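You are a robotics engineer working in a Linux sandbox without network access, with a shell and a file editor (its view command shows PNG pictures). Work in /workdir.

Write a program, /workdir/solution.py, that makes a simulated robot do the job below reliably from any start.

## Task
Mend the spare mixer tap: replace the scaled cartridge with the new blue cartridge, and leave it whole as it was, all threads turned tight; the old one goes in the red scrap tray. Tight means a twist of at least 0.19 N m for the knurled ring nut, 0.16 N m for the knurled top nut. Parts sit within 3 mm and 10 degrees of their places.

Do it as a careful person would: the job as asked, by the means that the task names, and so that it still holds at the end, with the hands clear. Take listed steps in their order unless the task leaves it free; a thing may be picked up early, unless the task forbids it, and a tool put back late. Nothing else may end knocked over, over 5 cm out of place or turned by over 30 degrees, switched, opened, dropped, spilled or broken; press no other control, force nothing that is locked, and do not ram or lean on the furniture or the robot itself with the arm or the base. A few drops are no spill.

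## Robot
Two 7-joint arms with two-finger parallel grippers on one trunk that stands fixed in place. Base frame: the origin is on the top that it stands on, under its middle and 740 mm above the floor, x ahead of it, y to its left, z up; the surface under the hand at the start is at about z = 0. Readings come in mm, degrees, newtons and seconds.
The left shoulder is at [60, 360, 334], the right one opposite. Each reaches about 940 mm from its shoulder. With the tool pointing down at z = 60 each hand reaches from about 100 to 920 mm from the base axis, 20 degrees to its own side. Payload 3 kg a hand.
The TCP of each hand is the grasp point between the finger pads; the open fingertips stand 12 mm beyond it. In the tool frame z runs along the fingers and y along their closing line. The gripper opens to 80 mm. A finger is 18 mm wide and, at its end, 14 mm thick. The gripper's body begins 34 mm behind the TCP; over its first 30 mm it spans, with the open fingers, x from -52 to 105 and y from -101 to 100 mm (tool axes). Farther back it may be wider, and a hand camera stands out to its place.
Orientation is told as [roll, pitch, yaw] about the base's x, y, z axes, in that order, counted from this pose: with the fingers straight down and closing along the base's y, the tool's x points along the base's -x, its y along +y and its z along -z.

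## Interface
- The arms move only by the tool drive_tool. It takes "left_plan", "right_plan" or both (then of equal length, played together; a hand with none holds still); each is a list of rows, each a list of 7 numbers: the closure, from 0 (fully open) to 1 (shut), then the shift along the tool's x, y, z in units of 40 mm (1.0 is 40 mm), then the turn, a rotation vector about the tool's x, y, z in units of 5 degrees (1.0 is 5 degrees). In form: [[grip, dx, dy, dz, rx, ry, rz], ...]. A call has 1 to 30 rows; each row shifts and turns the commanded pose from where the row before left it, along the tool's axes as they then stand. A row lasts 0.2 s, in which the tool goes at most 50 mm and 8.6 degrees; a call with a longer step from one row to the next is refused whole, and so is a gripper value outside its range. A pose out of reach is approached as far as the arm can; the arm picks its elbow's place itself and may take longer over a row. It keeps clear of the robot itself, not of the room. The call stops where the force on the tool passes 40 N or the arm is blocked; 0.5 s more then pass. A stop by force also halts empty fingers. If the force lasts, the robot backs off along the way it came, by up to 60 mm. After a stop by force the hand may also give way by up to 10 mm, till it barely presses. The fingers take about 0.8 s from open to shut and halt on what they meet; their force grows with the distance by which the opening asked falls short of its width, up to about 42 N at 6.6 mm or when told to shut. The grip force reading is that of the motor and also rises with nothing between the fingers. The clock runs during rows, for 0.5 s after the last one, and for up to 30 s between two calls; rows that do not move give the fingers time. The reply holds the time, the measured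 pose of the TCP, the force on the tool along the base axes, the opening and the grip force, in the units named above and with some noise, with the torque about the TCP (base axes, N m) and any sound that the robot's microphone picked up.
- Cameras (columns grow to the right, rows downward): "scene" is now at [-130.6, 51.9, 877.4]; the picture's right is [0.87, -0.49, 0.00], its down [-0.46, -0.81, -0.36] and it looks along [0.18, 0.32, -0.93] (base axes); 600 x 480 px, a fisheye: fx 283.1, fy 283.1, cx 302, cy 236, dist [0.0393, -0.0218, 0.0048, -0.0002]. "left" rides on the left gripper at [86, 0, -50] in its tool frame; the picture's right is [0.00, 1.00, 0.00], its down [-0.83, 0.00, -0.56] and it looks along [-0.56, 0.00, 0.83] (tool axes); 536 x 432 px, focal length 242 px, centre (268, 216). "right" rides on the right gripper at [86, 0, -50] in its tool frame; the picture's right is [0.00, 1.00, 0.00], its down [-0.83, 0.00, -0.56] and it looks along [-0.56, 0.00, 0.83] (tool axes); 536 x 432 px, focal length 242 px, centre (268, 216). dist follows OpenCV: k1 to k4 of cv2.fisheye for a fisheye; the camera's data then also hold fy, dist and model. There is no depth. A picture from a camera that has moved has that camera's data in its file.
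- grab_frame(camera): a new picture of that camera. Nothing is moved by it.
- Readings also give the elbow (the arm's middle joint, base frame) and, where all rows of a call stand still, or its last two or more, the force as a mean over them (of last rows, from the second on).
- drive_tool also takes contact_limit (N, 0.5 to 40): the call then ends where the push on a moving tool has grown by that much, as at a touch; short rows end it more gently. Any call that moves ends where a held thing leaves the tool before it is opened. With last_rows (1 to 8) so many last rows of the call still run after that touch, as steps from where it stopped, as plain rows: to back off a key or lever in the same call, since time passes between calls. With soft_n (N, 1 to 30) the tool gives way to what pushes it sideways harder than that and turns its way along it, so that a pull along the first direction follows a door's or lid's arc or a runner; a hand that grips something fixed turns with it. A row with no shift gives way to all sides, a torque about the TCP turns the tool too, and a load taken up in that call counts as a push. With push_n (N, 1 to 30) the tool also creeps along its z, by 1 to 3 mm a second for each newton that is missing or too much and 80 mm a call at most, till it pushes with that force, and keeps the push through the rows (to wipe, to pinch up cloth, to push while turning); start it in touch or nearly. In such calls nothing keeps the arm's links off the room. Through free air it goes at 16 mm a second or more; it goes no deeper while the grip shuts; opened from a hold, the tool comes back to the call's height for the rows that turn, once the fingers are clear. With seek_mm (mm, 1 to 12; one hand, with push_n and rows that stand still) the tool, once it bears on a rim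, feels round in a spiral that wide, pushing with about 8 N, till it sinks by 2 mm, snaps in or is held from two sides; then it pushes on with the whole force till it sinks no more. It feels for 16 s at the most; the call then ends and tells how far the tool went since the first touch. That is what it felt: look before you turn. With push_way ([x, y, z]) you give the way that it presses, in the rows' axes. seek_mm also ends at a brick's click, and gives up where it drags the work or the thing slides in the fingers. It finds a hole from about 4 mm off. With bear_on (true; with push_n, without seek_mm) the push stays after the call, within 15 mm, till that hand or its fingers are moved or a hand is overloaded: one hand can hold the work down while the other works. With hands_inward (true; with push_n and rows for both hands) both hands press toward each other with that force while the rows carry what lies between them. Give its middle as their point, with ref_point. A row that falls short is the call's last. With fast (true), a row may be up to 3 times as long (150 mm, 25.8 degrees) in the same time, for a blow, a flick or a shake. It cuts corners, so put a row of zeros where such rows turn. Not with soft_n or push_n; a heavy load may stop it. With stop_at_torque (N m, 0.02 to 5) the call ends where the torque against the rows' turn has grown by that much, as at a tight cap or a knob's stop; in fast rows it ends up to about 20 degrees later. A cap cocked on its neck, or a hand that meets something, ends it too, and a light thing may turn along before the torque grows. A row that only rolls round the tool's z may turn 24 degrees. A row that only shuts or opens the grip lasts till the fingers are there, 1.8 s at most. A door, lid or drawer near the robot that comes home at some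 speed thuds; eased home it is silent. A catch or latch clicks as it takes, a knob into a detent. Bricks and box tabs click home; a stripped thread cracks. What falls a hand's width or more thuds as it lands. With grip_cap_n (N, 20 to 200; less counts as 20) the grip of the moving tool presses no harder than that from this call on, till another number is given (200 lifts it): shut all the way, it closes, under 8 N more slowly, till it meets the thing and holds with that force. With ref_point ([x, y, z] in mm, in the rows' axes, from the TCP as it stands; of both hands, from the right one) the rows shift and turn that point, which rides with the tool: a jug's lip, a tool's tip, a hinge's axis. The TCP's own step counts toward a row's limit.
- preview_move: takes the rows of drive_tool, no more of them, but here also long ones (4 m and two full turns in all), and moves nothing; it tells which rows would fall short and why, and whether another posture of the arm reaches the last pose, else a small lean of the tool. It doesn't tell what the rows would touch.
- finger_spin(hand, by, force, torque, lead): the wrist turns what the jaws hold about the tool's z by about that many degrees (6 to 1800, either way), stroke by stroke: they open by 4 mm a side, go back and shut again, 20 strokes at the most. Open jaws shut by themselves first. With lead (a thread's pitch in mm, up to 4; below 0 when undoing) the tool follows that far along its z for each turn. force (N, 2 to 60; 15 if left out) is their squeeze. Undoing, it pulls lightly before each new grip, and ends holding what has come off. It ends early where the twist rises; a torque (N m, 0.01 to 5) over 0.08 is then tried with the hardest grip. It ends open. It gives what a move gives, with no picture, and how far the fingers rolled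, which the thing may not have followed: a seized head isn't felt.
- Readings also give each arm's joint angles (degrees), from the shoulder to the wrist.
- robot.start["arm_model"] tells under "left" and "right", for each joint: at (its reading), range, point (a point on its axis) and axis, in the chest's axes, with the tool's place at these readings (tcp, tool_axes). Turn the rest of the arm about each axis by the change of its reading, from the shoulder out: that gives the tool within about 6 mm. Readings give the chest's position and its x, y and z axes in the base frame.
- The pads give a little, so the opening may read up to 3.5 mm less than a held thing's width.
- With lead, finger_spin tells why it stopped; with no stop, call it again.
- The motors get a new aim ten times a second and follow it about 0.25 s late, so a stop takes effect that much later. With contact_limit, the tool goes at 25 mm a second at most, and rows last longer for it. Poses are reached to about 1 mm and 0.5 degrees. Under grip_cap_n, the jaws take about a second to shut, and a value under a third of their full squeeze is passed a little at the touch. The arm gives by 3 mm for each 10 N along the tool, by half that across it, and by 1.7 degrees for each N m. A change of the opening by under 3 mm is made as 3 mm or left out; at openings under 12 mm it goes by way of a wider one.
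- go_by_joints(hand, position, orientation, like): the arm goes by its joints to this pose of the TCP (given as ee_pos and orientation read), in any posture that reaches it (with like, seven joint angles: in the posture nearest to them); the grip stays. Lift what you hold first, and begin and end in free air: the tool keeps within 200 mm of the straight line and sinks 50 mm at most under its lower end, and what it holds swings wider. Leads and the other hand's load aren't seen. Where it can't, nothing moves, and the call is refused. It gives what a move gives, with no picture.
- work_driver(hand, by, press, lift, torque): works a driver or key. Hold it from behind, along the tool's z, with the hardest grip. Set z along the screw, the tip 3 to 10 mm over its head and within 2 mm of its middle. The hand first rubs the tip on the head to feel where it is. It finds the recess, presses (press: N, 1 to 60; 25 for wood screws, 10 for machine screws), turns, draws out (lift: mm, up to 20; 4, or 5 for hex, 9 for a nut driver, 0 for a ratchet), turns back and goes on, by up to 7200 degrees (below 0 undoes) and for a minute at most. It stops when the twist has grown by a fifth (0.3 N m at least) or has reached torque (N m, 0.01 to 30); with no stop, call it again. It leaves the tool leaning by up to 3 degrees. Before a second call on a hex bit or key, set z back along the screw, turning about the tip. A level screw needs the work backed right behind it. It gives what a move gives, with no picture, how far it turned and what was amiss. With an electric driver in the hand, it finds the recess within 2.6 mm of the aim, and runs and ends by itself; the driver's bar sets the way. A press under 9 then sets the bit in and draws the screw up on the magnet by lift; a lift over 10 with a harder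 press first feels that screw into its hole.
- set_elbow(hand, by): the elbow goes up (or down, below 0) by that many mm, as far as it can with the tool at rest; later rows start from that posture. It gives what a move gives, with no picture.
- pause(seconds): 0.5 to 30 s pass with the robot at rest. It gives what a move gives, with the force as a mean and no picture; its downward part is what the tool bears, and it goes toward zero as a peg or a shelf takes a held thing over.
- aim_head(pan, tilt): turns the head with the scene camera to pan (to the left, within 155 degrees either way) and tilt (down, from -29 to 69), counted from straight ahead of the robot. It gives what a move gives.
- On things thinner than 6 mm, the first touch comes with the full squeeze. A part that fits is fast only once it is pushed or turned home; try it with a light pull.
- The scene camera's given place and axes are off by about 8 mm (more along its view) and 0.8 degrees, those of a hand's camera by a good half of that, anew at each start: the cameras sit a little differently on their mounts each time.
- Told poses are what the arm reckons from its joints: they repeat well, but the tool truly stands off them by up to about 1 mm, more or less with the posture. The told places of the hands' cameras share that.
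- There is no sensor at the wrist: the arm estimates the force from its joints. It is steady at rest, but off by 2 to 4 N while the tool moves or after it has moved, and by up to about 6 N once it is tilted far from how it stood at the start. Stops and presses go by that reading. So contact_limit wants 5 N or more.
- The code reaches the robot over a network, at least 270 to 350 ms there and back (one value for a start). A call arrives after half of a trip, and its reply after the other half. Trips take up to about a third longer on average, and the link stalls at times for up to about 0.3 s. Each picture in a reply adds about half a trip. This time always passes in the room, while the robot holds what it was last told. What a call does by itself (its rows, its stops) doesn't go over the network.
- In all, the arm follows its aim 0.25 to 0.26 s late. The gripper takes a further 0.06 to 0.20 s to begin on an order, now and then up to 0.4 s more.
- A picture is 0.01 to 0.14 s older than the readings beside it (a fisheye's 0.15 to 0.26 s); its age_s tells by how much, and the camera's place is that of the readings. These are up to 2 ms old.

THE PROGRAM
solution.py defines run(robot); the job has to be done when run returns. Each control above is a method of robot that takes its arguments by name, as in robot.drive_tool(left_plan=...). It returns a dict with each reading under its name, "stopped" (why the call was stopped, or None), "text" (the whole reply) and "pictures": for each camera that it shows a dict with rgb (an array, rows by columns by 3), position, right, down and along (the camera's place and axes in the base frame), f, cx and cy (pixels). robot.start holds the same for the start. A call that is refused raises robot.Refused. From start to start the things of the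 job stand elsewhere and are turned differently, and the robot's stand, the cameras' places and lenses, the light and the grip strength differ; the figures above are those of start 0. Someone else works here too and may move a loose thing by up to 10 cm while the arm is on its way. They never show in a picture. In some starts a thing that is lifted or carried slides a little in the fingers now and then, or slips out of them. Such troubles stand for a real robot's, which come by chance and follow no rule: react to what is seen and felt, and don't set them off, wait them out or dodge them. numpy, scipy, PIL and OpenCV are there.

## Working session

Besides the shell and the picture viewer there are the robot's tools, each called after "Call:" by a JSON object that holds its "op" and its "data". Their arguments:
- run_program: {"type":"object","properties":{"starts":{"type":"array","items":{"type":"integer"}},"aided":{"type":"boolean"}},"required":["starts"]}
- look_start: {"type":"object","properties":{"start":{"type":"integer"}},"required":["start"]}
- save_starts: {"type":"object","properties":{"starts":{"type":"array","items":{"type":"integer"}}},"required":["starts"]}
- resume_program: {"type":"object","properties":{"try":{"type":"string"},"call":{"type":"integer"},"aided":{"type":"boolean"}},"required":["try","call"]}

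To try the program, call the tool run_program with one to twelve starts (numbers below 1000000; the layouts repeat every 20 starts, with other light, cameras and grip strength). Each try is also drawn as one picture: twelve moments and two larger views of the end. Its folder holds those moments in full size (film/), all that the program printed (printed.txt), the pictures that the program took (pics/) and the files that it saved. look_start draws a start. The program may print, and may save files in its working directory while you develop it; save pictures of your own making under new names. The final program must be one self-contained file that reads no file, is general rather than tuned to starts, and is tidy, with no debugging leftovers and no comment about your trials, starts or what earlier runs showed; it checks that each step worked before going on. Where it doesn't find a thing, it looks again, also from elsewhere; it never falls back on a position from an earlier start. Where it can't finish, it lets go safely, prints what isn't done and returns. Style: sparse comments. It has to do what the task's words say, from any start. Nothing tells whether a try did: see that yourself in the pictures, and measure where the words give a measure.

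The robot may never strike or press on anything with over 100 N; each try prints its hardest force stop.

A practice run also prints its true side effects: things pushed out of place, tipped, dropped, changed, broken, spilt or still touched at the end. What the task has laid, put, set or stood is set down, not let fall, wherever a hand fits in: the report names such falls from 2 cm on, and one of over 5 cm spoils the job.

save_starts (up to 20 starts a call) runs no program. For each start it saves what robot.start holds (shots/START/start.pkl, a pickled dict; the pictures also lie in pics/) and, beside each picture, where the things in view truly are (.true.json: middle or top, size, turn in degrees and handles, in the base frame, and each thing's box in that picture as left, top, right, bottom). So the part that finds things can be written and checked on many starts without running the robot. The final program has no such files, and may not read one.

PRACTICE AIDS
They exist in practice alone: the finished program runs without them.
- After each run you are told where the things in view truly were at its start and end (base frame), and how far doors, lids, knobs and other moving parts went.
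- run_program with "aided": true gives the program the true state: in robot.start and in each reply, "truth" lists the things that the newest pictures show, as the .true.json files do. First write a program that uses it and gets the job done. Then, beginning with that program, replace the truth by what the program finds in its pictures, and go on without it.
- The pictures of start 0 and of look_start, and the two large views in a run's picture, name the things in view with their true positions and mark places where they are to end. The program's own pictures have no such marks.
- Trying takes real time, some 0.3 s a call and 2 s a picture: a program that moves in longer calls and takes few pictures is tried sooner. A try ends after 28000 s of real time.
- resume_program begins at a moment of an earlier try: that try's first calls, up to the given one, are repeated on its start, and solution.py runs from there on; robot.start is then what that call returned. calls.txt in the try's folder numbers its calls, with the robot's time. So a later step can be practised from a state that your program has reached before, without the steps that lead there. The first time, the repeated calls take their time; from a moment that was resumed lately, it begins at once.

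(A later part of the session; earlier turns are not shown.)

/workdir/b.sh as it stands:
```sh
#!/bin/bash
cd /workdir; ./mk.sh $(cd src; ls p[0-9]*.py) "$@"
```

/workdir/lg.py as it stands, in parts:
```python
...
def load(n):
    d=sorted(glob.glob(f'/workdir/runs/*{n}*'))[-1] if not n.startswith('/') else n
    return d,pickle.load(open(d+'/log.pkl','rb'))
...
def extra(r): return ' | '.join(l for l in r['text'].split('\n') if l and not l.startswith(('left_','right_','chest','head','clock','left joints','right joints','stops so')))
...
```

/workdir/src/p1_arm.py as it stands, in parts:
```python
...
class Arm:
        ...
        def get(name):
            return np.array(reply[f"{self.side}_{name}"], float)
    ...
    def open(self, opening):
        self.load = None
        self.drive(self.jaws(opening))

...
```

```bash
cd /workdir; cat src/dev1.py src/dev2.py src/x6.py nts.py lg.py mk.sh ed.py sim.py drops.py t15.py; ls runs | tail -30; nproc
```

```text
import pickle, sys, traceback
np.set_printoptions(suppress=True, precision=2, linewidth=200)
NAMES = ('blue cartridge', 'lever', 'dome', 'top nut', 'ring nut', 'scaled', 'red scrap tray', 'old cartridge')
class Rec:
    def __init__(s, robot):
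        s.r, s.start, s.Refused, s.log = robot, robot.start, robot.Refused, []
    def __getattr__(s, name):
        fn = getattr(s.r, name)
        def call(**kw):
            f, st = sys._getframe(1), []
            while f and f.f_code.co_name != 'run':
                n = f.f_code.co_name
                if 'part' in f.f_locals and hasattr(f.f_locals['part'], 'name'): n += ':' + f.f_locals['part'].name
                st.append(n); f = f.f_back
            e = dict(call=name, kw=kw, stack=st[::-1]); s.log.append(e)
            r = fn(**kw)
            e['reply'] = {k: v for k, v in r.items() if k != 'pictures'}
            if name == 'grab_frame':
                p = dict(r['pictures'][kw['camera']]); p['rgb'] = cv2.imencode('.png', np.asarray(p['rgb']))[1]; e['pic'] = p
                e['mount'] = JOB[0].arms[kw['camera'] == 'right'].mount.copy()
            return r
        return call
JOB = []
_init, _run = Mender.__init__, run
def _new(self, robot):
    JOB.append(self); _init(self, robot)
Mender.__init__ = _new
def run(robot):
    rec = Rec(robot)
    try:
        _run(rec)
    except Exception:
        print(traceback.format_exc()[-900:])
    j = JOB[0]
    pickle.dump(dict(log=rec.log, start={k: v for k, v in robot.start.items() if k != 'pictures'},
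                     state={k: getattr(j, k, None) for k in ('tap', 'axis', 'tray')}, heights=j.bench.heights(1)), open('log.pkl', 'wb'))


TN = {'top nut': 'knurled top nut', 'lever': 'loose chrome lever', 'dome': 'chrome dome', 'ring nut': 'knurled ring nut', 'old cartridge': 'scaled cartridge', 'new cartridge': 'blue cartridge'}
NOTES = []
def _truth(name):
    for e in reversed(JOB[0].robot.log):
        if e['call'] == 'grab_frame':
            return next((t for t in e['reply'].get('truth', []) if t['name'] == name), None)
def _foot(part):
    t = _truth(TN[part.name])
    if not t: return None
    c = np.array(t['centre'], float)
    if part.name == 'lever': c -= heading(t['yaw'] + 180) * 40
    if 'cartridge' in part.name: c -= heading(t['yaw'] - 90) * 1.5
    return c, t['yaw'], t['tilt']
def _extra(r): return ' | '.join(l for l in r['text'].split('\n') if l and not l.startswith(('left_', 'right_', 'chest', 'head', 'clock', 'left joints', 'right joints', 'stops so')))
def note(kind, *a):
    f = lambda x: np.round(np.array(x, float), 1)
    if kind == 'spy':
        part, views, found = a; t = _foot(part)
        s = f"{part.name} v{len(views)} " + ' '.join(f"{e[0]:.2f}p{e[2]}" + (f"e{f((e[1][:2] - t[0][:2]))}" if t else '') for e in found[:3]) + (f" moved{gap(t[0], part.pose):.0f} tilt{t[2]}" if t else ' notruth')
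    elif kind in ('bar', 'lug'):
        part, views, pose, share = a; t = _foot(part)
        s = f"{pose[3]:.0f} err {wrap(pose[3] - t[1] - (180 if kind == 'bar' else -90)) if t else 999:.0f} {share:.2f}"
    elif kind in ('hold', 'carry', 'dropped'):
        part, arm = a; txt = _extra(arm.reply) if kind == 'dropped' else ''
        View(JOB[0].robot.grab_frame(camera=arm.side)["pictures"][arm.side], arm); t = _foot(part)
        s = f"{part.name} {arm.side[0]} at{f(arm.p)} lean{arm.lean:.0f} w{arm.opening:.1f} " + (f"inhand{f(arm.R.T @ (t[0] - arm.p))} tilt{t[2]} " if t else '') + txt
    elif kind == 'down':
        part, arm, p = a; s = f"{part.name} {arm.p[2] - p[2]:.1f}"
    elif kind in ('lower', 'seek', 'press'):
        part, arm = a; s = f"{part.name} h{arm.p[2] - part.grip - part.rest:.1f} d{f(arm.p[:2] - JOB[0].axis[:2])} F{f(arm.force)} " + (_extra(arm.reply) if kind != 'lower' else '')
    elif kind == 'tray':
        views, pose, old, score, share = a; t = _truth('red scrap tray') or _truth('mend scrap')
        s = f"v{len(views)} shift{gap(pose, old):.0f} err{f(pose[:2] - t['centre'][:2]) if t else ''} {score:.2f} {share:.2f}"
    else:
        s = ' '.join(str(np.round(x, 2)) if not isinstance(x, str) else x for x in a)
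    NOTES.append(f"{len(JOB[0].robot.log)} {kind} {s}")
    open('notes.txt', 'w').write('\n'.join(NOTES) + '\n')


def _drop(self, arm, part, p, yaw):
    rng = np.random.default_rng(int(abs(self.tap[0] * 1000)) + len(self.robot.log))
    self.straighten(arm)
    poses = self.course(arm, p, yaw, arm.lean)
    k = max(2, int(len(poses) * rng.uniform(0.25, 1.0)))
    rows = arm.rows(poses[:k], 49)
    arm.load = None
    for row in rows[-2:]: row[0] = 1 - (part.width + 10) / 80
    arm.closure = rows[-1][0]
    arm.drive(rows)
    part.pose = np.r_[at(arm.p, 0), 0]; z = arm.p[2]
    self.views_of(part.pose, 2)
    t = _truth(TN[part.name])
    if t is None:
        for s in ([0, 150], [0, -150], [-120, 0]):
            self.views_of(part.pose[:3] + at(s, 0), 1); t = _truth(TN[part.name])
            if t: break
    note("landed", part.name, part.pose[:2], z, str(t and (round(gap(t['centre'], part.pose)), t['centre'], t['yaw'], t['tilt'])))
    if t:
        c = at(t['centre'], 0)
        self.views_of(c, 2)
        self.bench.put(part.name, [drum(max(t['size']) / 2, 0, t['foot_top_z'][1]) + c])
def _aside(self, arm, part):
    self.bench.put(f"place of {part.name}", [])
    p, yaw = self.places.pop(part)
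    _drop(self, arm, part, p + Z * 60, yaw)
def _mend(self):
    self.survey(); self.share_out(); self.feel_tap()
    self.lay_aside = lambda arm, part: _aside(self, arm, part)
    self.remove(self.nut, 5); self.remove(self.lever)
    self.bench.put("spindle", placed([drum(26, 0, 143)], self.tap))
    self.remove(self.dome); self.remove(self.ring, 4)
    self.bench.put("spindle", [])
    self.lift_off(self.old); self.clear_tap(self.worker, self.old); arm = self.worker
    p, yaw = next(goal for goal in islice(self.goals(arm, self.old, 0, arm.lean), 80) if self.reaches(arm, *goal, arm.lean))
    _drop(self, arm, self.old, p + Z * 80, yaw)
    arm = self.take(self.new)
    p, yaw = next(goal for goal in self.goals(arm, self.new, 0, arm.lean) if self.reaches(arm, *goal, arm.lean))
    _drop(self, arm, self.new, at(p, 165), yaw)
Mender.mend = _mend
"""nt.py RUNGLOB: only the notable notes"""
import sys,glob,re
for d in sorted(glob.glob(f'/workdir/runs/{sys.argv[1]}*')):
    try: L=open(d+'/notes.txt').read().split('\n')
    except: continue
    print('==',d[-12:]); last={}; tq=[]
    for l in L:
        w=l.split()
        if len(w)<2: continue
        k=w[1]; show=False
        num=lambda pat:(lambda m: float(m.group(1)) if m else 0)(re.search(pat,l))
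        if k in('go','dropped','seek'): show=True
        elif k=='spy':
            sc=[float(x) for x in re.findall(r'(-?\d\.\d\d)\(',l)]
            show=num(r'moved(\d+)')>3 or (not sc) or (sc[0]<0.8 and 'old' not in l) or num(r'tilt(\d+)')>2
        elif k in('hold','carry'):
            m=re.search(r'inhand\[(.*?)\] tilt(\d+)',l)
            if m:
                v=[float(x) for x in m.group(1).split()]+[float(m.group(2))]
                if k=='hold': last=v; show=abs(v[0])>1.3 and 'lean0' in l.replace('-0','0') or ' l at' in l
                else: show=max(abs(a-b) for a,b in zip(v,last))>1.6
        elif k=='down': show=abs(float(w[-1]))>2
        elif k=='lower': show=abs(num(r' h(-?[\d.]+)'))>1.5
        elif k=='standing': show=abs(float(w[-1]))>1
        elif k in('bar','lug'): show=abs(num(r'err (-?\d+)'))>3
        elif k=='tray': show=num(r'shift(\d+)')>9 or float(w[-1])<0.25
        elif k=='torque': tq.append(w[2][0]+w[4]+'@'+w[-1])
        elif k not in ('axis','press','survey'): show=True
        if show: print(' ',re.sub(r'\s+',' ',l).replace('the right tool went since the first touch','went').replace('stopped in row 2 (right hand)','')[:int(sys.argv[2]) if len(sys.argv)>2 else 170])
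    print('  T',' '.join(tq))
"""lg.py RUNDIR [from to] [filter]: compact call log"""
import sys,pickle,glob,numpy as np,re
np.set_printoptions(suppress=True,precision=1,linewidth=200)
def load(n):
    d=sorted(glob.glob(f'/workdir/runs/*{n}*'))[-1] if not n.startswith('/') else n
    return d,pickle.load(open(d+'/log.pkl','rb'))
SH={'blue cartridge':'new','loose chrome lever':'lev','chrome dome':'dome','knurled top nut':'nut','red scrap tray':'tray','knurled ring nut':'ring'}
def short(n):
    return SH.get(n) or ('ring' if 'ring' in n and 'nut' in n else 'old' if 'cartridge' in n else None)
def extra(r): return ' | '.join(l for l in r['text'].split('\n') if l and not l.startswith(('left_','right_','chest','head','clock','left joints','right joints','stops so')))
def line(i,e,tr=True):
    r=e.get('reply',{}); st='/'.join(s for s in e['stack'] if s not in('mend','drive','<listcomp>','<genexpr>','call'))[-62:]
    if e['call']=='grab_frame':
        return f"{i} LOOK {st} "+(' '.join(f"{short(t['name'])}{np.array(t['centre']).astype(int)}y{t['yaw']:.0f}t{t['tilt']}" for t in r.get('truth',[]) if short(t['name']) and 'centre' in t) if tr else '')
    if e['call']=='preview_move': return f"{i} prev {st} {'NO' if 'fall short' in r['text'] else 'ok'}"
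    s='left' if 'left_plan' in e['kw'] or e['kw'].get('hand')=='left' else 'right'
    if 'clock' not in r: return f"{i} {e['call']} {st} refused"
    g=lambda k:np.array(r[f'{s}_{k}'])
    return f"{i} {r['clock']:.0f}s {s[0]} {st} {g('ee_pos')} y{g('orientation')[2]:.0f} w{g('opening'):.1f} F{np.round(g('wrist_force')).astype(int)} T{g('torque')[2]:.2f} {'STOP ' if r['stopped'] else ''}{extra(r)[:110]}"
if __name__=='__main__':
    d,D=load(sys.argv[1]); L=D['log']
    a,b=(int(sys.argv[2]),int(sys.argv[3])) if len(sys.argv)>3 else (-12,0)
    if a<0: a,b=len(L)+a,len(L)+b
    for i in range(max(a,0),min(b,len(L))):
        l=line(i,L[i])
        if len(sys.argv)<5 or re.search(sys.argv[4],l): print(l)
#!/bin/bash
cd /workdir/src; cat "$@" > ../solution.py; python3 -m py_compile ../solution.py && wc -l ../solution.py
def sub(f,a,b):
    f='/workdir/src/'+f; s=open(f).read(); assert s.count(a)==1,(f,a,s.count(a)); open(f,'w').write(s.replace(a,b))
def cut(f,a,b,new):
    f='/workdir/src/'+f; s=open(f).read(); assert s.count(a)==1,(f,a,s.count(a)); i=s.index(a); j=s.index(b,i+1); open(f,'w').write(s[:i]+new+s[j:])
"""offline Mender built from a survey log (previews always pass)"""
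from off import *
import off
off.note=lambda *a:None
def mender(n):
    A,V,D=views_log(n); V=[v for v in V.values() if 'survey' in v.stack]
    rb=A['left'].robot; rb.preview_move=lambda **k:{'text':''}
    m=Mender(rb); m.left,m.right=m.arms=[A['left'],A['right']]; m.worker=m.right
    it=iter(V); m.station=lambda *a,**k:(next(it),next(it)); m.park_left=lambda:None
    m.right.swing=lambda *a:None; m.right.look=lambda:next(it)
    m.survey(); m.right.sync(); return m,V,D
def col(H):
    im=cv2.applyColorMap(np.clip(H*255/300,0,255).astype(np.uint8),cv2.COLORMAP_TURBO)[...,::-1].copy(); im[H==0]=255
    return im[::-1,::-1][:,20:-10]
if __name__=='__main__':
    ims=[]
    for n in sys.argv[1:]:
        t=time.time(); m,V,D=mender(n); t1=time.time(); m.share_out(); print(n,round(t1-t,1),round(time.time()-t1,1),{p.name:(np.round(v[0][:2]),v[1]) for p,v in m.places.items()})
        try:
            m.ring.lie(180); print('  tumble',m.free_place(m.right,m.ring,[0,-33,11,48]))
        except Failed as e: print(e)
        ims.append(col(m.bench.heights(1)))
    mont(ims,3,1.9)
from off import *
TN = {'top nut': 'knurled top nut', 'lever': 'loose chrome lever', 'dome': 'chrome dome', 'ring nut': 'knurled ring nut', 'old cartridge': 'scaled cartridge', 'new cartridge': 'blue cartridge'}
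def cases():
    for n in (69,73,74,75,76,77):
        A,V,D=views_log(f'030_start{n}')
        for l in open(f'runs/030_start{n}/notes.txt'):
            if ' landed ' not in l: continue
            i=int(l.split()[0]); name=next(k for k in TN if 'landed '+k in l)
            vs=[v for v in V.values() if '_drop:'+name in v.stack]
            first=[v for v in vs if v.i<i]; second=[v for v in vs if v.i>=i]
            t=next((v.truth[TN[name]] for v in vs if TN[name] in v.truth),None)
            at_=np.array(l.split('[')[1].split(']')[0].split(),float)
            if t and t['centre'][2]<60: yield n,name,at_,first,second,t,D
if __name__=='__main__':
    ims=[]
    for n,name,p,f,s,t,D in cases():
        for v in (s or f)[:1]:
            px=v.project(np.array(t['centre'],float)); k=2.2 if name!='lever' else 1.2
            im=cv2.getRectSubPix(cv2.resize(v.rgb,None,fx=k,fy=k,interpolation=cv2.INTER_CUBIC),(240,240),tuple(map(float,px*k)))
            cv2.putText(im,f"{n} {name[:4]} {t['tilt']}",(3,14),0,0.5,(255,255,0),1); ims.append(im)
    mont(ims,6,1)
from drops import *
import off
LOG=[]
off.note=lambda *a:LOG.append(a)
def mk(n,D,v):
    m=Mender(v.arm.robot); m.tap,m.tray=D['state']['tap'],D['state']['tray']
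    H=D['heights'].copy(); m.bench.seen=H; return m
for n,name,p,f,s,t,D in cases():
    m=mk(n,D,f[0]); part=next(x for x in (m.nut,m.lever,m.dome,m.ring,m.old,m.new) if x.name==name)
    c=np.array(t['centre'][:2]); m.bench.seen[np.linalg.norm(m.bench.xy-c,axis=2)<max(t['size'])/2+8]=0
    for vs,near,reach in ((f+s,p,180),(s,c,50)):
        if not vs: continue
        part.lie(0); part.pose=np.r_[near,0,0]; t0=time.time(); m.spy(vs,part,reach,True); found=next(a for a in LOG[::-1] if a[0]=='spy')[3]
        print(n,name,t['tilt'],reach,' '.join(f"{e[0]:.2f}p{e[2]}d{gap(e[1],c):.0f}" for e in found[:4]),f"{time.time()-t0:.1f}s")
025_start40
025_start42
025_start43
025_start47
025_start51
025_start58
026_start42
026_start43
027_start42
027_start60
027_start64
027_start65
027_start66
027_start67
027_start68
027_start70
028_start42
028_start43
028_start56
028_start60
028_start68
029_start66
030_start69
030_start72
030_start73
030_start74
030_start75
030_start76
030_start77
030_start79
2
```

```bash
cd /workdir
./b.sh dev1.py dev2.py
```

```text
1726 ../solution.py
```

Call:
{"op": "run_program", "data": {"starts": [49,52], "aided": true}}

```text
start 49: the program ran to its end; ended at 1043 s after 605 calls; force stops 0; side effects: none; picture: runs/031_start49/film.png
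truly, at the start (base frame, mm): blue cartridge middle [140.0, 72.0, 36.0], turned -87.0 degrees; loose chrome lever middle [282.0, 85.0, 125.0], turned -90.0 degrees; chrome dome middle [282.0, 45.0, 103.0], turned -90.0 degrees; knurled top nut middle [282.0, 45.0, 141.0], turned -90.0 degrees; mend scrap top [282.0, 285.0, 4.0], turned -90.0 degrees; vent tube middle [462.0, -93.0, 51.0], turned 90.0 degrees; vent tube middle [462.0, -155.0, 51.0], turned 90.0 degrees; vent tube middle [462.0, -217.0, 51.0], turned 90.0 degrees; green baby bottle middle [357.0, -100.0, 55.0], turned -70.0 degrees; pan support middle [347.0, 600.0, 22.0], turned -70.0 degrees; vent stand middle [462.0, -155.0, 23.0], turned -90.0 degrees; yellow baby bottle middle [357.0, -183.0, 55.0], turned -50.0 degrees; tap leaflet middle [567.0, 177.0, 133.0], turned -105.0 degrees; red scrap tray middle [282.0, 285.0, 13.0], turned -90.0 degrees; yellow hood middle [247.0, -93.0, 23.0], turned 90.0 degrees
truly, at the end (base frame, mm): loose chrome lever middle [282.0, 84.0, 125.0], turned -90.0 degrees; chrome dome middle [282.0, 45.0, 103.0], turned -91.0 degrees; knurled top nut middle [282.0, 45.0, 141.0], turned 124.0 degrees; scaled cartridge middle [279.0, 281.0, 40.0], turned -82.0 degrees; mend scrap top [282.0, 285.0, 4.0], turned -90.0 degrees; green baby bottle middle [357.0, -100.0, 55.0], turned -70.0 degrees; yellow hood middle [247.0, -93.0, 23.0], turned 90.0 degrees; vent tube middle [462.0, -93.0, 51.0], turned 90.0 degrees; yellow baby bottle middle [357.0, -183.0, 55.0], turned -50.0 degrees; vent tube middle [462.0, -155.0, 51.0], turned 90.0 degrees; pink collar middle [247.0, -171.0, 10.0], turned 90.0 degrees; red scrap tray middle [282.0, 285.0, 13.0], turned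 -90.0 degrees; vent stand middle [462.0, -155.0, 23.0], turned -90.0 degrees; tap leaflet middle [567.0, 177.0, 133.0], turned -105.0 degrees; vent tube middle [462.0, -217.0, 51.0], turned 90.0 degrees; teat middle [247.0, -249.0, 19.0], turned 90.0 degrees

start 52: the program ran to its end; ended at 892 s after 494 calls; force stops 0; side effects: none; picture: runs/031_start52/film.png
truly, at the start (base frame, mm): blue cartridge middle [126.0, 199.0, 36.0], turned -144.0 degrees; loose chrome lever middle [282.0, 85.0, 125.0], turned -90.0 degrees; chrome dome middle [282.0, 45.0, 103.0], turned -90.0 degrees; knurled top nut middle [282.0, 45.0, 141.0], turned -90.0 degrees; mend scrap top [254.0, 230.0, 4.0], turned 167.0 degrees; vent tube middle [462.0, -93.0, 51.0], turned 90.0 degrees; vent tube middle [462.0, -155.0, 51.0], turned 90.0 degrees; tap leaflet middle [609.0, 141.0, 133.0], turned -93.0 degrees; vent tube middle [462.0, -217.0, 51.0], turned 90.0 degrees; vent stand middle [462.0, -155.0, 23.0], turned -90.0 degrees; pan support middle [347.0, 600.0, 22.0], turned -70.0 degrees; green baby bottle middle [357.0, -100.0, 55.0], turned -70.0 degrees; yellow baby bottle middle [357.0, -183.0, 55.0], turned -50.0 degrees; baby bottle leaflet middle [631.0, -405.0, 133.0], turned -90.0 degrees
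truly, at the end (base frame, mm): loose chrome lever middle [283.0, 84.0, 125.0], turned -91.0 degrees; chrome dome middle [282.0, 45.0, 103.0], turned -90.0 degrees; knurled top nut middle [282.0, 45.0, 141.0], turned 101.0 degrees; scaled cartridge middle [253.0, 231.0, 40.0], turned -48.0 degrees; mend scrap top [254.0, 230.0, 4.0], turned 167.0 degrees; yellow hood middle [247.0, -93.0, 23.0], turned 90.0 degrees; green baby bottle middle [357.0, -100.0, 55.0], turned -70.0 degrees; vent tube middle [462.0, -93.0, 51.0], turned 90.0 degrees; red scrap tray middle [254.0, 230.0, 13.0], turned 167.0 degrees; yellow baby bottle middle [357.0, -183.0, 55.0], turned -50.0 degrees; pink collar middle [247.0, -171.0, 10.0], turned 90.0 degrees; vent tube middle [462.0, -155.0, 51.0], turned 90.0 degrees; vent stand middle [462.0, -155.0, 23.0], turned -90.0 degrees; vent tube middle [462.0, -217.0, 51.0], turned 90.0 degrees; tap leaflet middle [609.0, 141.0, 133.0], turned -93.0 degrees; teat middle [247.0, -249.0, 19.0], turned 90.0 degrees
```

```bash
cd /workdir; cat runs/031_start49/printed.txt; cut -c1-230 runs/031_start49/notes.txt; python3 nts.py 031_start52
```

```text
44 wood 0.37
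57 red 0.71 0.46
57 blue 0.66
81 standing top nut 0.5
82 axis [0.34 1.01 0.  ]
107 hold top nut r at[282.1  44.5 169.1] lean0 w22.8 inhand[ 0.4 -0.4  7.1] tilt0 
114 carry top nut r at[120.1 120.1  74. ] lean-0 w22.8 inhand[0.1 0.1 7. ] tilt0 
116 down top nut 0.5
120 spy top nut v1 0.82p0e[ 0.7 -4.1] 0.40p0e[  0.1 -15.5] moved1 tilt0
126 bar 92 err 2 0.63
136 hold lever r at[281.6  45.3 131.1] lean-0 w37.2 inhand[ 0.3 -0.4  8.1] tilt4 
142 carry lever r at[170.4 159.9  75.2] lean-0 w37.2 inhand[ 1.9 -0.4  8.2] tilt4 
144 down lever -1.5
148 spy lever v1 1.34p0e[ 0.2 -1.3] moved1 tilt0
148 bar 28 err -0 0.80
155 hold dome r at[282.3  45.  111. ] lean0 w51.0 inhand[ 0.3 -0.1  8. ] tilt0 
163 carry dome r at[389.8 160.4  81.9] lean-0 w51.0 inhand[-0.3 -0.2  8.9] tilt0 
165 down dome 0.1
169 spy dome v1 1.33p0e[-0.4 -0.9] moved1 tilt0
197 hold ring nut r at[281.6  44.6 128.9] lean0 w45.9 inhand[-0.1 -0.7  6.9] tilt0 
205 carry ring nut r at[380.3 279.7  74.7] lean-0 w45.9 inhand[-0.5  0.6  6.7] tilt0 
207 down ring nut -0.3
211 spy ring nut v1 1.45p0e[ 0.5 -0.9] moved1 tilt0
222 hold old cartridge r at[281.6  45.9 119.9] lean0 w24.6 inhand[ 0.8 -0.2 12.9] tilt0 
232 tray v1 shift4 err[0.4 0. ] 0.50 0.42
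233 carry old cartridge r at[281.3 281.3 132.9] lean0 w24.6 inhand[-0.  -0.2 12.9] tilt0 
235 down old cartridge 0.0
239 spy old cartridge v1 0.96p0e[-0.6 -1.1] moved0 tilt0
250 spy new cartridge v2 1.60p0e[-0.1 -0.5] moved1 tilt0
250 lug 182 err -1 0.00
257 spy new cartridge v1 1.23p0e[ 0.2 -0.5] moved1 tilt0
263 hold new cartridge r at[141.7  72.2  49.2] lean0 w24.6 inhand[ 0.2 -0.1 13.2] tilt0 
270 carry new cartridge r at[282.1  45.  162.2] lean0 w24.6 inhand[ 0.5 -0.1 13.2] tilt0 
271 lower new cartridge h0.1 d[-0.2  0.3] F[-0.3 -1.3  1.4] 
277 standing new cartridge -0.1
286 spy ring nut v1 1.48p0e[ 0.6 -0.5] 0.35p0e[-72.8 -34.4] 0.34p0e[-124.6   40.8] moved1 tilt0
292 hold ring nut r at[379.5 279.4  15.1] lean-0 w45.9 inhand[-0.6  0.2  7.1] tilt0 
301 carry ring nut r at[282.6  44.2 170.6] lean0 w45.9 inhand[-0.5  0.   7.6] tilt0 
302 lower ring nut h0.7 d[ 0.1 -0.1] F[ 2.1 -1.1  0. ] 
325 idle [ 0.03  0.11 -0.03 -0.09  0.05  0.06 -0.09  0.12]
337 torque [ 0.27  0.17  0.03 -0.22  0.11  0.4   0.31] [46.5 46.5 46.2 45.6 45.3 45.6 46.2]
342 standing ring nut -0.2
352 spy dome v1 1.36p0e[-0.1 -0.6] 0.54p0e[-83.1  88.3] 0.28p0e[-78.3 -51.3] moved1 tilt0
358 hold dome r at[389.5 160.3  22.1] lean-0 w51.0 inhand[ 0.3 -0.5  8.1] tilt0 
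367 carry dome r at[281.8  45.4 177.4] lean-0 w51.0 inhand[0.2 0.6 8.4] tilt0 
369 lower dome h0.0 d[0.1 0.5] F[-0.3 -1.2  1.5] 
376 press dome h15.7 d[ 0.8 -0.1] F[-1.  -0.3  2.8] heard: snap | stopped in row 10 (right hand): the force on the tool changed by as much as was asked; the commanded pose now lies on the row's line, as far along as the tool got
376 standing dome -0.5
384 spy lever v1 1.40p0e[ 0.2 -1.2] 0.36p0e[-56.2  20.2] 0.30p0e[30.6 48.7] moved1 tilt0
384 bar 28 err -0 0.78
390 hold lever r at[169.5 159.8  14.1] lean-0 w37.2 inhand[-0.4  0.3  6.1] tilt0 
399 carry lever r at[282.4  44.4 169.4] lean-0 w37.2 inhand[-0.6 -0.2  6.4] tilt0 
400 lower lever h-0.5 d[ 0.4 -0.3] F[ 0.4 -1.8  0.3] 
411 bar 91 err 0 0.73
417 hold lever r at[281.8  45.  131.9] lean0 w37.2 inhand[0.  0.1 8.9] tilt4 
424 carry lever r at[169.8 161.3  75.3] lean-0 w37.2 inhand[ 0.6 -0.   9.3] tilt4 
426 down lever -1.1
430 spy lever v1 1.36p0e[-0.3 -0. ] moved1 tilt0
430 bar 29 err -1 0.80
435 spy lever v1 1.37p0e[-0.4 -0.2] 0.40p0e[-57.1  20. ] 0.32p0e[47.  96.6] moved1 tilt0
435 bar 29 err -1 0.78
441 hold lever r at[170.7 161.2  14.9] lean-0 w37.2 inhand[-0.4 -0.5  6.9] tilt0 
449 carry lever r at[282.   44.8 169.5] lean-0 w37.2 inhand[-0.2  0.   6.5] tilt0 
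450 lower lever h0.5 d[-0.5 -0.3] F[ 2.4 -2.1 -0.3] 
456 standing lever -0.3
461 bar 91 err 1 0.73
481 spy top nut v2 1.31p0e[-0.  -0.3] 0.43p0e[130.   56.1] 0.35p0e[132.9 -75.9] moved65 tilt0
498 spy top nut v2 1.82p0e[-0.1 -0.6] 0.23p0e[-20.2  13.5] 0.16p0e[ 22.3 -15.6] moved0 tilt0
508 spy top nut v1 0.88p0e[ 0.2 -3.4] 0.37p0e[115.8 -72. ] 0.31p0e[114.6  89.1] moved1 tilt0
513 hold top nut r at[110.8 183.   14.1] lean0 w22.8 inhand[-1.  -0.2  6.1] tilt0 
523 carry top nut r at[281.2  45.  169.3] lean0 w22.8 inhand[-1.2 -0.5  6.3] tilt0 
524 lower top nut h-0.1 d[-0.9  0.6] F[-0.6 -1.1  1.1] 
555 idle [ 0.07 -0.09  0.04  0.01 -0.03 -0.1   0.05 -0.01  0.12 -0.01]
566 torque [-0.01  0.05  0.14  0.04  0.07 -0.02  0.01 -0.03] [22.8 22.8 22.8 23.1 23.1 23.1 22.8 22.8]
575 torque [ 0.04  0.01 -0.05 -0.12 -0.01 -0.03  0.2   0.14] [23.1 23.1 23.1 22.8 22.8 22.8 22.8 23.1]
586 torque [-0.04  0.19  0.13 -0.02  0.   -0.01  0.04  0.  ] [22.8 22.8 22.8 22.8 23.1 23.1 23.1 22.8]
595 torque [0.18 0.15 0.01 0.1  0.02 0.1  0.2  0.2 ] [22.8 23.1 23.1 22.8 22.8 22.8 22.8 22.8]
600 standing top nut -0.1
== /031_start52
  44 wood 0.36
  57 red 0.66 0.33
  57 blue 0.67
  124 spy top nut v1 0.78p0e[-4.7 0.3] moved1 tilt0
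  152 spy lever v1 1.33p0e[ 0.5 -0.7] moved1 tilt0
  173 spy dome v1 1.11p0e[ 0.1 -0.6] moved0 tilt0
  214 spy ring nut v1 1.67p0e[-0.2 0.1] moved1 tilt0
  241 spy old cartridge v1 0.79p0e[ 1.1 -1. ] 0.39p0e[ 2.2 -15.1] 0.35p0e[-14. 14.5] moved0 tilt0
  253 spy new cartridge v2 1.51p0e[-0.4 0.2] moved0 tilt0
  260 spy new cartridge v1 1.07p0e[-0.6 0.5] 0.44p0e[ -0.4 -12.7] moved0 tilt0
  289 spy ring nut v1 1.68p0e[0. 0.1] 0.31p0e[ 57.9 127.7] 0.22p0e[103.6 -93.9] moved1 tilt0
  327 idle [0.25 0.15 0.02 0.06 0.12 0.2 0.25 0.02]
  350 spy dome v1 1.07p0e[ 0.2 -0.5] 0.41p0e[-82.4 102.5] 0.34p0e[-103.7 59.7] moved0 tilt0
  381 spy lever v1 1.32p0e[ 0.6 -0.6] 0.37p0e[-71.9 -37.6] 0.31p0e[-40.4 -20.6] moved1 tilt0
  419 spy top nut v2 1.59p0e[-0.8 0.2] 0.46p0e[-111. -30.9] 0.36p0e[-120.9 -31.3] moved1 tilt0
  428 spy top nut v1 0.83p0e[-4.2 -1.3] 0.20p0e[47.2 22.6] 0.16p0e[ 41.2 -98.2] moved1 tilt0
  472 idle [ 0.18 0.23 0.06 0.05 0.25 -0.08 0.13 0.26 -0.06 -0.09]
  T [-0.04@45.9] [0.1@22.6]
```

View /workdir/runs/031_start49/film.png

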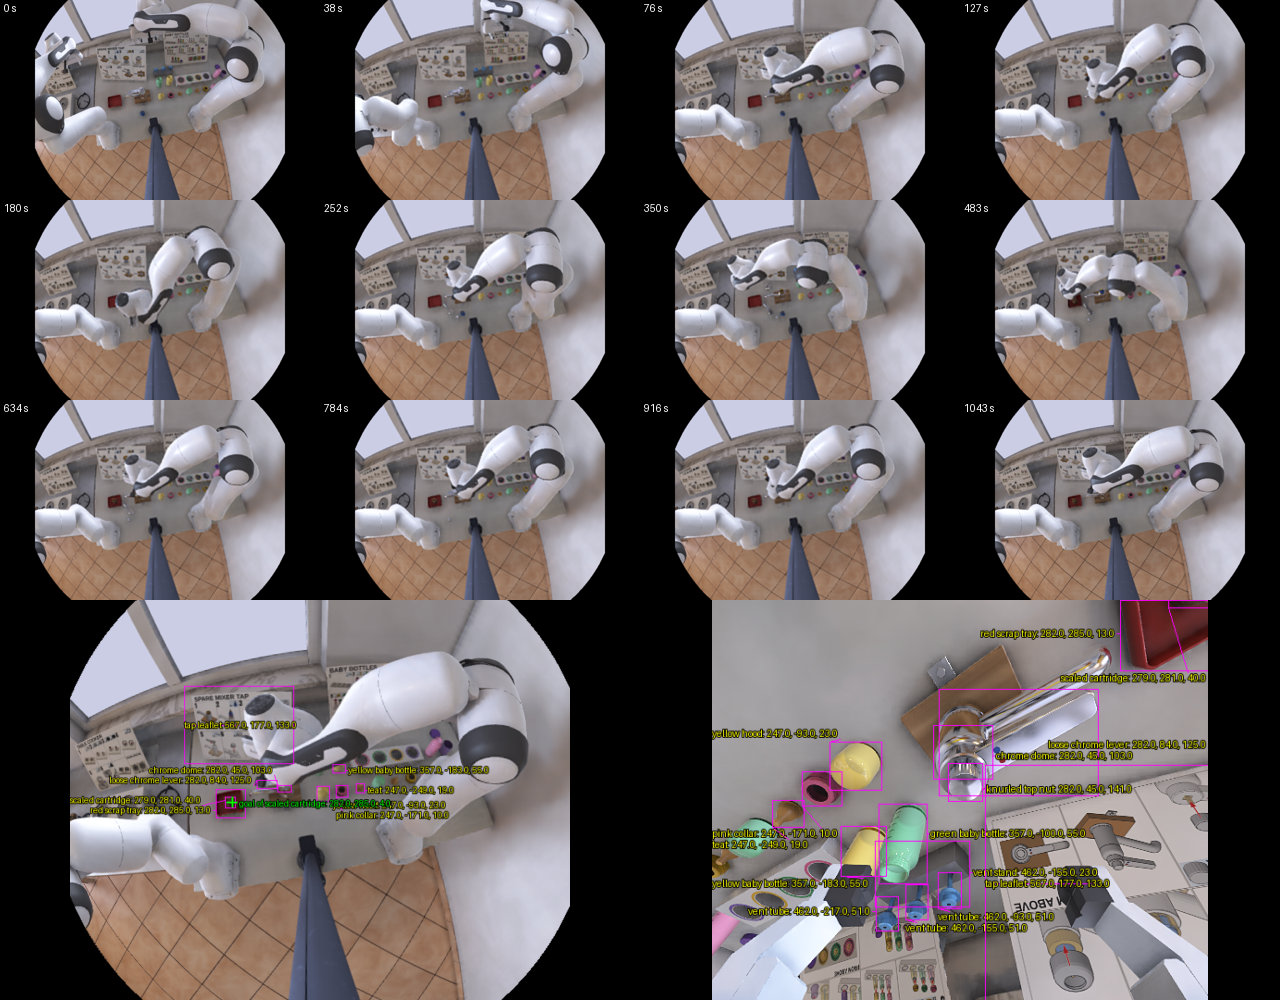

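```bash
cd /workdir; python3 lg.py 031_start49 399 412; python3 - <<'E'
from lg import *
for n,a,b in (('031_start49',524,600),('031_start52',455,490)):
    d,D=load(n); L=D['log']
    for i in range(a,min(b,len(L))):
        e=L[i]; r=e.get('reply',{})
        if 'right_torque' in r:
            rows=e['kw'].get('right_plan',[])
            print(i,e['stack'][-2][:8], f"roll{sum(x[6] for x in rows)*5:.0f} z{r['right_ee_pos'][2]} yaw{r['right_orientation'][2]} w{r['right_opening']} g{r['right_grasp_force']} Fz{r['right_wrist_force'][2]} T{r['right_torque'][2]} q7 {r['right_joint angles'][6]}",extra(r)[:50])
E
```

```text
399 699s r mend:lever/install:lever/fit_on:lever/lower:lever/feel/move [282.5  44.6 131. ] y90 w37.2 F[ 0 -2  0] T0.05 STOP stopped in row 21 (right hand): the force on the tool changed by as much as was asked; the commanded pose now 
400 701s r mend:lever/install:lever/fit_on:lever/open [282.5  44.5 130.9] y90 w49.2 F[ 1 -2  0] T0.04 
401 702s r mend:lever/install:lever/fit_on:lever/move [282.   44.4 175.6] y89 w49.2 F[ 1 -1  0] T0.03 
402 703s r ver/install:lever/make_fast:lever/standing:lever/over_tap/move [282.   44.4 175.2] y89 w49.2 F[ 1 -1  0] T0.04 
403 704s r nd:lever/install:lever/make_fast:lever/standing:lever/over_tap [282.   45.4 174.9] y89 w16.2 F[ 0 -2  0] T0.04 
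404 706s r d:lever/install:lever/make_fast:lever/standing:lever/feel/move [282.   45.  152.6] y89 w16.2 F[ 0 -1  3] T-0.01 
405 709s r d:lever/install:lever/make_fast:lever/standing:lever/feel/move [282.1  45.4 145.3] y89 w16.2 F[ 2 -2  7] T0.00 
406 710s r mend:lever/install:lever/make_fast:lever/standing:lever/move [280.6  45.1 175.6] y89 w16.2 F[ 1 -1 -2] T0.00 
407 712s r install:lever/remove:lever/lift_off:lever/lever_angle/over_tap [280.9  45.3 175.4] y89 w80.1 F[ 1 -1 -2] T0.01 
408 713s r ver/install:lever/remove:lever/lift_off:lever/lever_angle/move [280.7  45.1 235.5] y89 w80.1 F[ 2  0 -3] T-0.11 
409 714s r ver/install:lever/remove:lever/lift_off:lever/lever_angle/look [280.8  45.1 235.2] y89 w80.1 F[ 2  0 -3] T-0.11 
410 LOOK ver/install:lever/remove:lever/lift_off:lever/lever_angle/look new[281  45 107]y-89t0 lev[281  85 123]y-89t5 dome[282  45 103]y-91t0 nut[111 184   8]y-92t0 old[279 281  40]y-82t0 tray[282 285  13]y-90t0
411 716s r mend:lever/install:lever/remove:lever/lift_off:lever/go/move [281.6  45.1 175.3] y91 w80.1 F[0 0 0] T-0.02 
524 open roll0 z151.3 yaw-31.0 w35.7 g0.1 Fz0.7 T0.29 q7 91.6 
525 move roll-0 z175.4 yaw-31.1 w35.7 g0.0 Fz-2.3 T0.07 q7 91.8 
526 move roll-0 z175.3 yaw-31.1 w35.7 g0.0 Fz-0.7 T0.07 q7 91.6 
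527 over_tap roll0 z175.3 yaw-31.1 w35.7 g0.1 Fz-0.7 T0.07 q7 91.6 
528 settle roll-264 z151.8 yaw-126.8 w35.7 g0.0 Fz-2.8 T0.02 q7 -171.4 
529 settle roll-0 z151.7 yaw-126.9 w35.7 g0.1 Fz-1.0 T0.02 q7 -170.8 
530 shut:top roll0 z151.7 yaw-126.8 w22.8 g36.8 Fz-0.6 T0.04 q7 -170.8 
531 move roll0 z151.7 yaw-126.8 w22.8 g36.4 Fz4.6 T0.05 q7 -170.7 
532 screw:to roll132 z151.3 yaw101.5 w22.8 g37.0 Fz3.6 T0.07 q7 -39.0 
533 screw:to roll132 z150.7 yaw-30.5 w22.8 g37.4 Fz5.0 T-0.09 q7 92.5 
534 settle roll-264 z149.5 yaw-126.6 w35.7 g0.1 Fz-2.0 T0.17 q7 -170.0 
535 settle roll0 z150.7 yaw-126.9 w35.7 g0.0 Fz-2.8 T0.07 q7 -169.7 
536 settle roll-0 z150.7 yaw-126.9 w35.7 g0.0 Fz-1.8 T0.09 q7 -169.5 
537 shut:top roll0 z151.7 yaw-127.0 w23.1 g37.2 Fz-1.0 T0.07 q7 -169.6 
538 screw:to roll132 z151.3 yaw101.3 w23.1 g37.1 Fz0.3 T0.04 q7 -38.7 
539 screw:to roll132 z151.0 yaw-30.8 w23.1 g37.8 Fz2.5 T0.01 q7 93.0 
540 settle roll-264 z150.0 yaw-126.8 w35.1 g0.0 Fz-1.0 T0.01 q7 -168.7 
541 shut:top roll0 z149.9 yaw-126.8 w23.1 g37.1 Fz-0.9 T0.0 q7 -168.7 
542 screw:to roll132 z149.5 yaw101.3 w23.1 g36.7 Fz0.6 T-0.03 q7 -37.9 
543 screw:to roll132 z149.0 yaw-30.6 w23.1 g37.3 Fz0.2 T-0.1 q7 93.7 
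544 settle roll-264 z148.7 yaw-126.9 w35.1 g0.0 Fz0.1 T-0.15 q7 -169.0 
545 settle roll-0 z148.8 yaw-126.9 w35.1 g0.0 Fz0.2 T-0.15 q7 -169.0 
546 shut:top roll0 z148.7 yaw-126.9 w22.8 g37.1 Fz1.1 T-0.18 q7 -169.0 
547 screw:to roll132 z148.6 yaw101.3 w22.8 g37.1 Fz-3.0 T0.05 q7 -37.9 
548 screw:to roll132 z148.2 yaw-30.7 w22.8 g36.6 Fz-1.5 T-0.01 q7 93.7 
549 settle roll-264 z147.5 yaw-126.7 w35.7 g0.0 Fz-3.6 T-0.02 q7 -168.1 
550 settle roll0 z149.1 yaw-126.7 w35.7 g0.0 Fz-4.3 T-0.01 q7 -168.3 
551 settle roll0 z148.0 yaw-126.7 w35.7 g0.2 Fz-0.9 T0.0 q7 -167.9 
552 shut:top roll0 z148.1 yaw-126.7 w22.8 g36.6 Fz-0.6 T-0.02 q7 -167.9 
553 screw:to roll132 z147.7 yaw101.1 w22.8 g36.7 Fz-1.2 T0.12 q7 -37.4 
554 screw:to roll132 z147.3 yaw-30.9 w22.8 g37.0 Fz-1.3 T-0.01 q7 93.7 
555 settle roll-264 z147.0 yaw-127.1 w35.7 g0.1 Fz-2.7 T0.15 q7 -166.8 
556 shut:top roll0 z147.0 yaw-126.6 w22.8 g37.3 Fz-2.2 T0.13 q7 -167.2 
557 screw:to roll190 z146.7 yaw43.1 w22.8 g36.7 Fz-2.0 T0.03 q7 20.9 
558 tight roll4 z146.7 yaw39.2 w22.8 g36.9 Fz-3.2 T-0.01 q7 24.7 
559 tight roll4 z146.6 yaw35.3 w22.8 g37.1 Fz-2.1 T0.05 q7 28.6 
560 tight roll4 z146.6 yaw31.4 w22.8 g37.3 Fz-0.7 T0.14 q7 32.4 
561 tight roll4 z146.6 yaw27.4 w23.1 g37.1 Fz-1.4 T0.04 q7 36.3 
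562 tight roll4 z146.6 yaw23.3 w23.1 g37.2 Fz0.2 T0.07 q7 40.3 
563 tight roll4 z146.6 yaw19.3 w23.1 g37.6 Fz-1.6 T-0.02 q7 44.3 
564 tight roll4 z146.6 yaw15.2 w22.8 g37.1 Fz-1.1 T0.01 q7 48.4 
565 tight roll4 z146.6 yaw11.1 w22.8 g37.1 Fz-1.7 T-0.03 q7 52.5 
566 screw:to roll12 z146.6 yaw-0.3 w22.8 g36.4 Fz-2.0 T0.12 q7 63.8 
567 tight roll4 z146.6 yaw-4.9 w23.1 g37.1 Fz-2.2 T0.04 q7 68.4 
568 tight roll4 z146.5 yaw-8.6 w23.1 g36.7 Fz-0.4 T0.01 q7 72.0 
569 tight roll4 z146.5 yaw-12.7 w23.1 g37.3 Fz-1.8 T-0.05 q7 76.3 
570 tight roll4 z146.5 yaw-17.0 w22.8 g36.7 Fz-0.8 T-0.12 q7 80.5 
571 tight roll4 z146.5 yaw-20.7 w22.8 g36.9 Fz-0.9 T-0.01 q7 84.0 
572 tight roll4 z146.5 yaw-24.5 w22.8 g36.9 Fz0.8 T-0.03 q7 87.9 
573 tight roll4 z146.5 yaw-28.6 w22.8 g37.0 Fz-3.1 T0.2 q7 91.9 
574 tight roll4 z146.5 yaw-32.7 w23.1 g36.9 Fz-2.4 T0.14 q7 96.0 
575 settle roll-266 z147.3 yaw-127.1 w35.1 g0.0 Fz-0.4 T0.01 q7 -166.6 
576 shut:top roll0 z147.4 yaw-127.1 w23.1 g37.7 Fz0.2 T0.15 q7 -166.6 
577 screw:to roll190 z147.0 yaw43.3 w22.8 g37.2 Fz-1.3 T0.15 q7 20.8 
578 tight roll4 z147.0 yaw39.1 w22.8 g36.6 Fz-2.6 T-0.04 q7 25.0 
579 tight roll4 z147.0 yaw35.3 w22.8 g37.1 Fz-2.6 T0.19 q7 28.7 
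580 tight roll4 z147.0 yaw31.5 w22.8 g36.7 Fz0.3 T0.13 q7 32.4 
581 tight roll4 z147.0 yaw27.4 w22.8 g36.8 Fz-1.2 T-0.02 q7 36.5 
582 tight roll4 z147.0 yaw23.4 w23.1 g37.2 Fz-1.0 T0.0 q7 40.4 
583 tight roll4 z147.0 yaw19.2 w23.1 g37.1 Fz-0.8 T-0.01 q7 44.6 
584 tight roll4 z147.0 yaw15.1 w23.1 g36.9 Fz-1.4 T0.04 q7 48.6 
585 tight roll4 z147.0 yaw11.1 w22.8 g36.3 Fz0.2 T0.0 q7 52.5 
586 screw:to roll12 z146.9 yaw-0.3 w22.8 g37.1 Fz-0.4 T0.16 q7 63.9 
587 tight roll4 z146.9 yaw-4.8 w22.8 g36.6 Fz0.0 T0.18 q7 68.4 
588 tight roll4 z146.9 yaw-8.8 w23.1 g36.8 Fz-0.2 T0.15 q7 72.3 
589 tight roll4 z146.9 yaw-12.7 w23.1 g36.7 Fz2.1 T0.01 q7 76.2 
590 tight roll4 z146.9 yaw-16.9 w22.8 g37.2 Fz-0.9 T0.1 q7 80.4 
591 tight roll4 z146.8 yaw-20.8 w22.8 g37.0 Fz0.1 T0.02 q7 84.3 
592 tight roll4 z146.8 yaw-24.8 w22.8 g36.7 Fz-1.1 T0.1 q7 88.2 
593 tight roll4 z146.8 yaw-28.5 w22.8 g37.0 Fz-1.0 T0.2 q7 91.8 
594 tight roll4 z146.9 yaw-32.7 w22.8 g36.7 Fz-1.7 T0.2 q7 96.2 
595 open roll0 z146.8 yaw-32.7 w34.8 g0.0 Fz-1.7 T-0.01 q7 96.3 
596 move roll-0 z175.0 yaw-32.7 w34.8 g0.0 Fz-1.8 T-0.03 q7 94.2 
597 over_tap roll0 z175.5 yaw-32.7 w0.0 g28.7 Fz-2.6 T-0.06 q7 94.1 
598 move roll-0 z166.4 yaw-32.7 w0.0 g28.3 Fz-0.5 T0.03 q7 94.7 
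599 move roll-0 z160.4 yaw-32.7 w0.0 g28.9 Fz0.8 T0.09 q7 95.2 stopped in row 8 (right hand): the force on the to
455 screw:to roll132 z150.5 yaw100.9 w22.9 g35.9 Fz3.1 T0.06 q7 -38.0 
456 screw:to roll132 z150.2 yaw-31.1 w22.9 g35.7 Fz5.3 T0.05 q7 93.7 
457 settle roll-264 z149.1 yaw-126.7 w35.1 g0.1 Fz2.5 T-0.04 q7 -169.1 
458 settle roll0 z149.6 yaw-126.7 w35.1 g0.0 Fz2.5 T0.22 q7 -169.9 
459 settle roll0 z149.7 yaw-126.7 w35.1 g0.0 Fz2.7 T0.17 q7 -169.7 
460 shut:top roll0 z149.8 yaw-126.7 w22.9 g36.0 Fz3.1 T0.12 q7 -168.8 
461 screw:to roll132 z149.5 yaw100.8 w22.9 g36.0 Fz2.4 T0.25 q7 -37.6 
462 screw:to roll132 z149.0 yaw-30.8 w22.9 g35.6 Fz3.5 T-0.08 q7 93.4 
463 settle roll-264 z149.4 yaw-127.1 w34.8 g0.0 Fz2.7 T0.02 q7 -168.9 
464 shut:top roll0 z149.4 yaw-127.1 w22.6 g36.1 Fz2.6 T0.0 q7 -168.9 
465 screw:to roll132 z149.0 yaw100.9 w22.6 g36.6 Fz1.4 T0.13 q7 -37.3 
466 screw:to roll132 z148.6 yaw-31.4 w22.6 g35.6 Fz6.6 T0.26 q7 93.9 
467 settle roll-264 z147.8 yaw-127.0 w35.5 g0.0 Fz2.5 T0.11 q7 -167.9 
468 settle roll-0 z148.8 yaw-127.0 w35.5 g0.1 Fz2.3 T0.1 q7 -168.0 
469 shut:top roll0 z148.6 yaw-127.0 w22.6 g35.9 Fz2.7 T0.15 q7 -168.9 
470 screw:to roll132 z148.3 yaw101.2 w22.6 g35.9 Fz2.4 T-0.06 q7 -37.4 
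471 screw:to roll132 z147.9 yaw-30.8 w22.6 g36.5 Fz5.8 T-0.09 q7 94.1 
472 settle roll-264 z146.7 yaw-126.9 w35.5 g0.0 Fz3.1 T0.13 q7 -167.7 
473 settle roll-0 z147.2 yaw-126.9 w35.5 g0.0 Fz2.9 T0.12 q7 -167.0 
474 shut:top roll0 z147.2 yaw-126.9 w22.9 g36.1 Fz2.6 T0.14 q7 -166.9 
475 screw:to roll190 z147.1 yaw43.1 w22.9 g35.8 Fz1.0 T0.19 q7 20.8 
476 tight roll4 z147.1 yaw39.5 w22.6 g35.8 Fz2.1 T0.41 q7 24.4 
477 tight roll4 z147.1 yaw35.5 w22.6 g35.8 Fz1.8 T0.19 q7 28.3 
478 tight roll4 z147.0 yaw31.5 w22.9 g36.0 Fz2.8 T0.23 q7 32.3 
479 tight roll4 z147.0 yaw27.5 w22.9 g36.0 Fz2.5 T0.24 q7 36.3 
480 tight roll4 z147.0 yaw23.3 w22.9 g35.7 Fz2.1 T0.04 q7 40.4 
481 tight roll4 z147.0 yaw19.5 w22.9 g35.8 Fz2.2 T0.04 q7 44.2 
482 tight roll4 z147.0 yaw15.4 w22.9 g36.0 Fz2.2 T0.0 q7 48.3 
483 tight roll4 z147.0 yaw11.6 w22.6 g35.8 Fz2.5 T0.28 q7 52.2 
484 open roll0 z147.0 yaw11.0 w35.5 g0.0 Fz1.9 T0.18 q7 52.7 
485 move roll0 z175.2 yaw11.0 w35.5 g0.0 Fz1.8 T0.0 q7 50.5 
486 over_tap roll0 z175.1 yaw11.0 w0.0 g27.8 Fz1.9 T-0.01 q7 50.5 
487 move roll0 z166.7 yaw11.0 w0.0 g28.6 Fz2.7 T0.4 q7 51.0 
488 move roll0 z160.3 yaw11.0 w0.0 g28.1 Fz3.1 T0.36 q7 51.5 stopped in row 9 (right hand): the force on the to
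489 move roll-0 z175.0 yaw11.0 w0.0 g28.1 Fz0.3 T0.06 q7 50.6 
```

```bash
cd /workdir; cat src/x5.py | head -60; python3 - <<'E'
from lg import *
for d in sorted(glob.glob('/workdir/runs/02[4-9]*')+glob.glob('/workdir/runs/03*')):
    try: L=pickle.load(open(d+'/log.pkl','rb'))['log']
    except: continue
    g=[e['reply']['right_grasp_force'] for e in L if 'reply' in e and 'right_grasp_force' in e['reply'] and 22<e['reply']['right_opening']<24]
    if g: print(d[-11:],np.median(g),end='; ')
E
```

```text
def _true_pose(self, part):
    t = _truth(TN[part.name])
    note("true", part.name, str(part.pitch), part.pose, str(t and (t['centre'], t['yaw'], t['tilt'], t['size'])))
    return t
def _grab(self, part, yaws, lean=0):
    arm = self.right
    p = part.pose[:3] + Z * part.grip
    _, yaw, lean = next(o for o in self.grasps(arm, p, part, yaws, (0, 15, -15)) if self.reaches(arm, p, o[1], o[2]))
    arm.open(part.width + 16)
    self.go(arm, p + Z * 60, yaw, lean)
    assert self.seize(arm, part, yaw, lean)
    return arm
_old_mend = Mender.mend
def _mend(self):
    self.survey()
    if min(gap(self.new.pose, p) for p in ((180, 105), (155, 164))) > 8:
        self.survey = lambda: None
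        return _old_mend(self)
    self.share_out(); self.feel_tap()
    self.remove(self.nut, 5); self.remove(self.lever)
    self.bench.put("spindle", placed([drum(26, 0, 143)], self.tap))
    self.remove(self.dome); self.remove(self.ring, 4)
    self.bench.put("spindle", []); self.scrap()
    note("ready")
    for part in (self.new, self.nut, self.ring, self.dome):
        try:
            arm = self.take(part)
            # upright -> side (forward turn), pictures, -> on
            for goal in ((90, 0) if part is self.new else (90, 180, 0)):
                if goal == 90: part.turn = arm.R.T @ rot(Z * (arm.yaw + 180))
                if goal == 180:
                    _lie = part.lie; part.lie = lambda pitch: _lie(180)
                self.stand_up(arm, part, goal)
                if goal == 180: part.lie = _lie
                if goal == 90: part.pose[3] += 180
                self.views_of(part.pose, 3); t = _true_pose(self, part)
                if abs(t['tilt'] - part.pitch) > 20: note("WRONG"); part.lie(int(round(t['tilt'] / 90) * 90))
                c = np.array(t['centre'], float)
                if part is not self.new: part.pose[:2] = c[:2]
                elif part.pitch: part.pose[:2] = (c + heading(part.pose[3]) * 13)[:2]
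                self.mark(part, part.pose)
                if goal:
                    yaws = range(0, 360, 20) if part.pitch != 90 else [part.pose[3] + (0 if goal == 90 and part is not self.new else 180)]
                    arm = _grab(self, part, yaws)
                    if goal == 90 and part is not self.new: part.turn = arm.R.T @ rot(Z * (arm.yaw + 180))
        except Exception:
            note("exc", traceback.format_exc()[-400:])
            self.right.open(80); self.right.move(at(self.right.aim_p, 200))
Mender.mend = _mend
/024_start1 40.0; 025_start40 36.0; 025_start42 34.1; 025_start43 40.1; 025_start51 33.9; 025_start58 36.0; 026_start42 34.0; 026_start43 40.1; 027_start42 33.9; 027_start60 39.0; 027_start64 37.0; 027_start65 34.1; 027_start66 37.0; 027_start67 33.0; 027_start68 31.1; 027_start70 37.9; 030_start69 36.9; 030_start72 38.8; 030_start73 39.0; 030_start74 35.0; 030_start75 30.0; 030_start76 40.9; 030_start77 36.1; 030_start79 33.1; 031_start49 37.0; 031_start52 36.0; 
```

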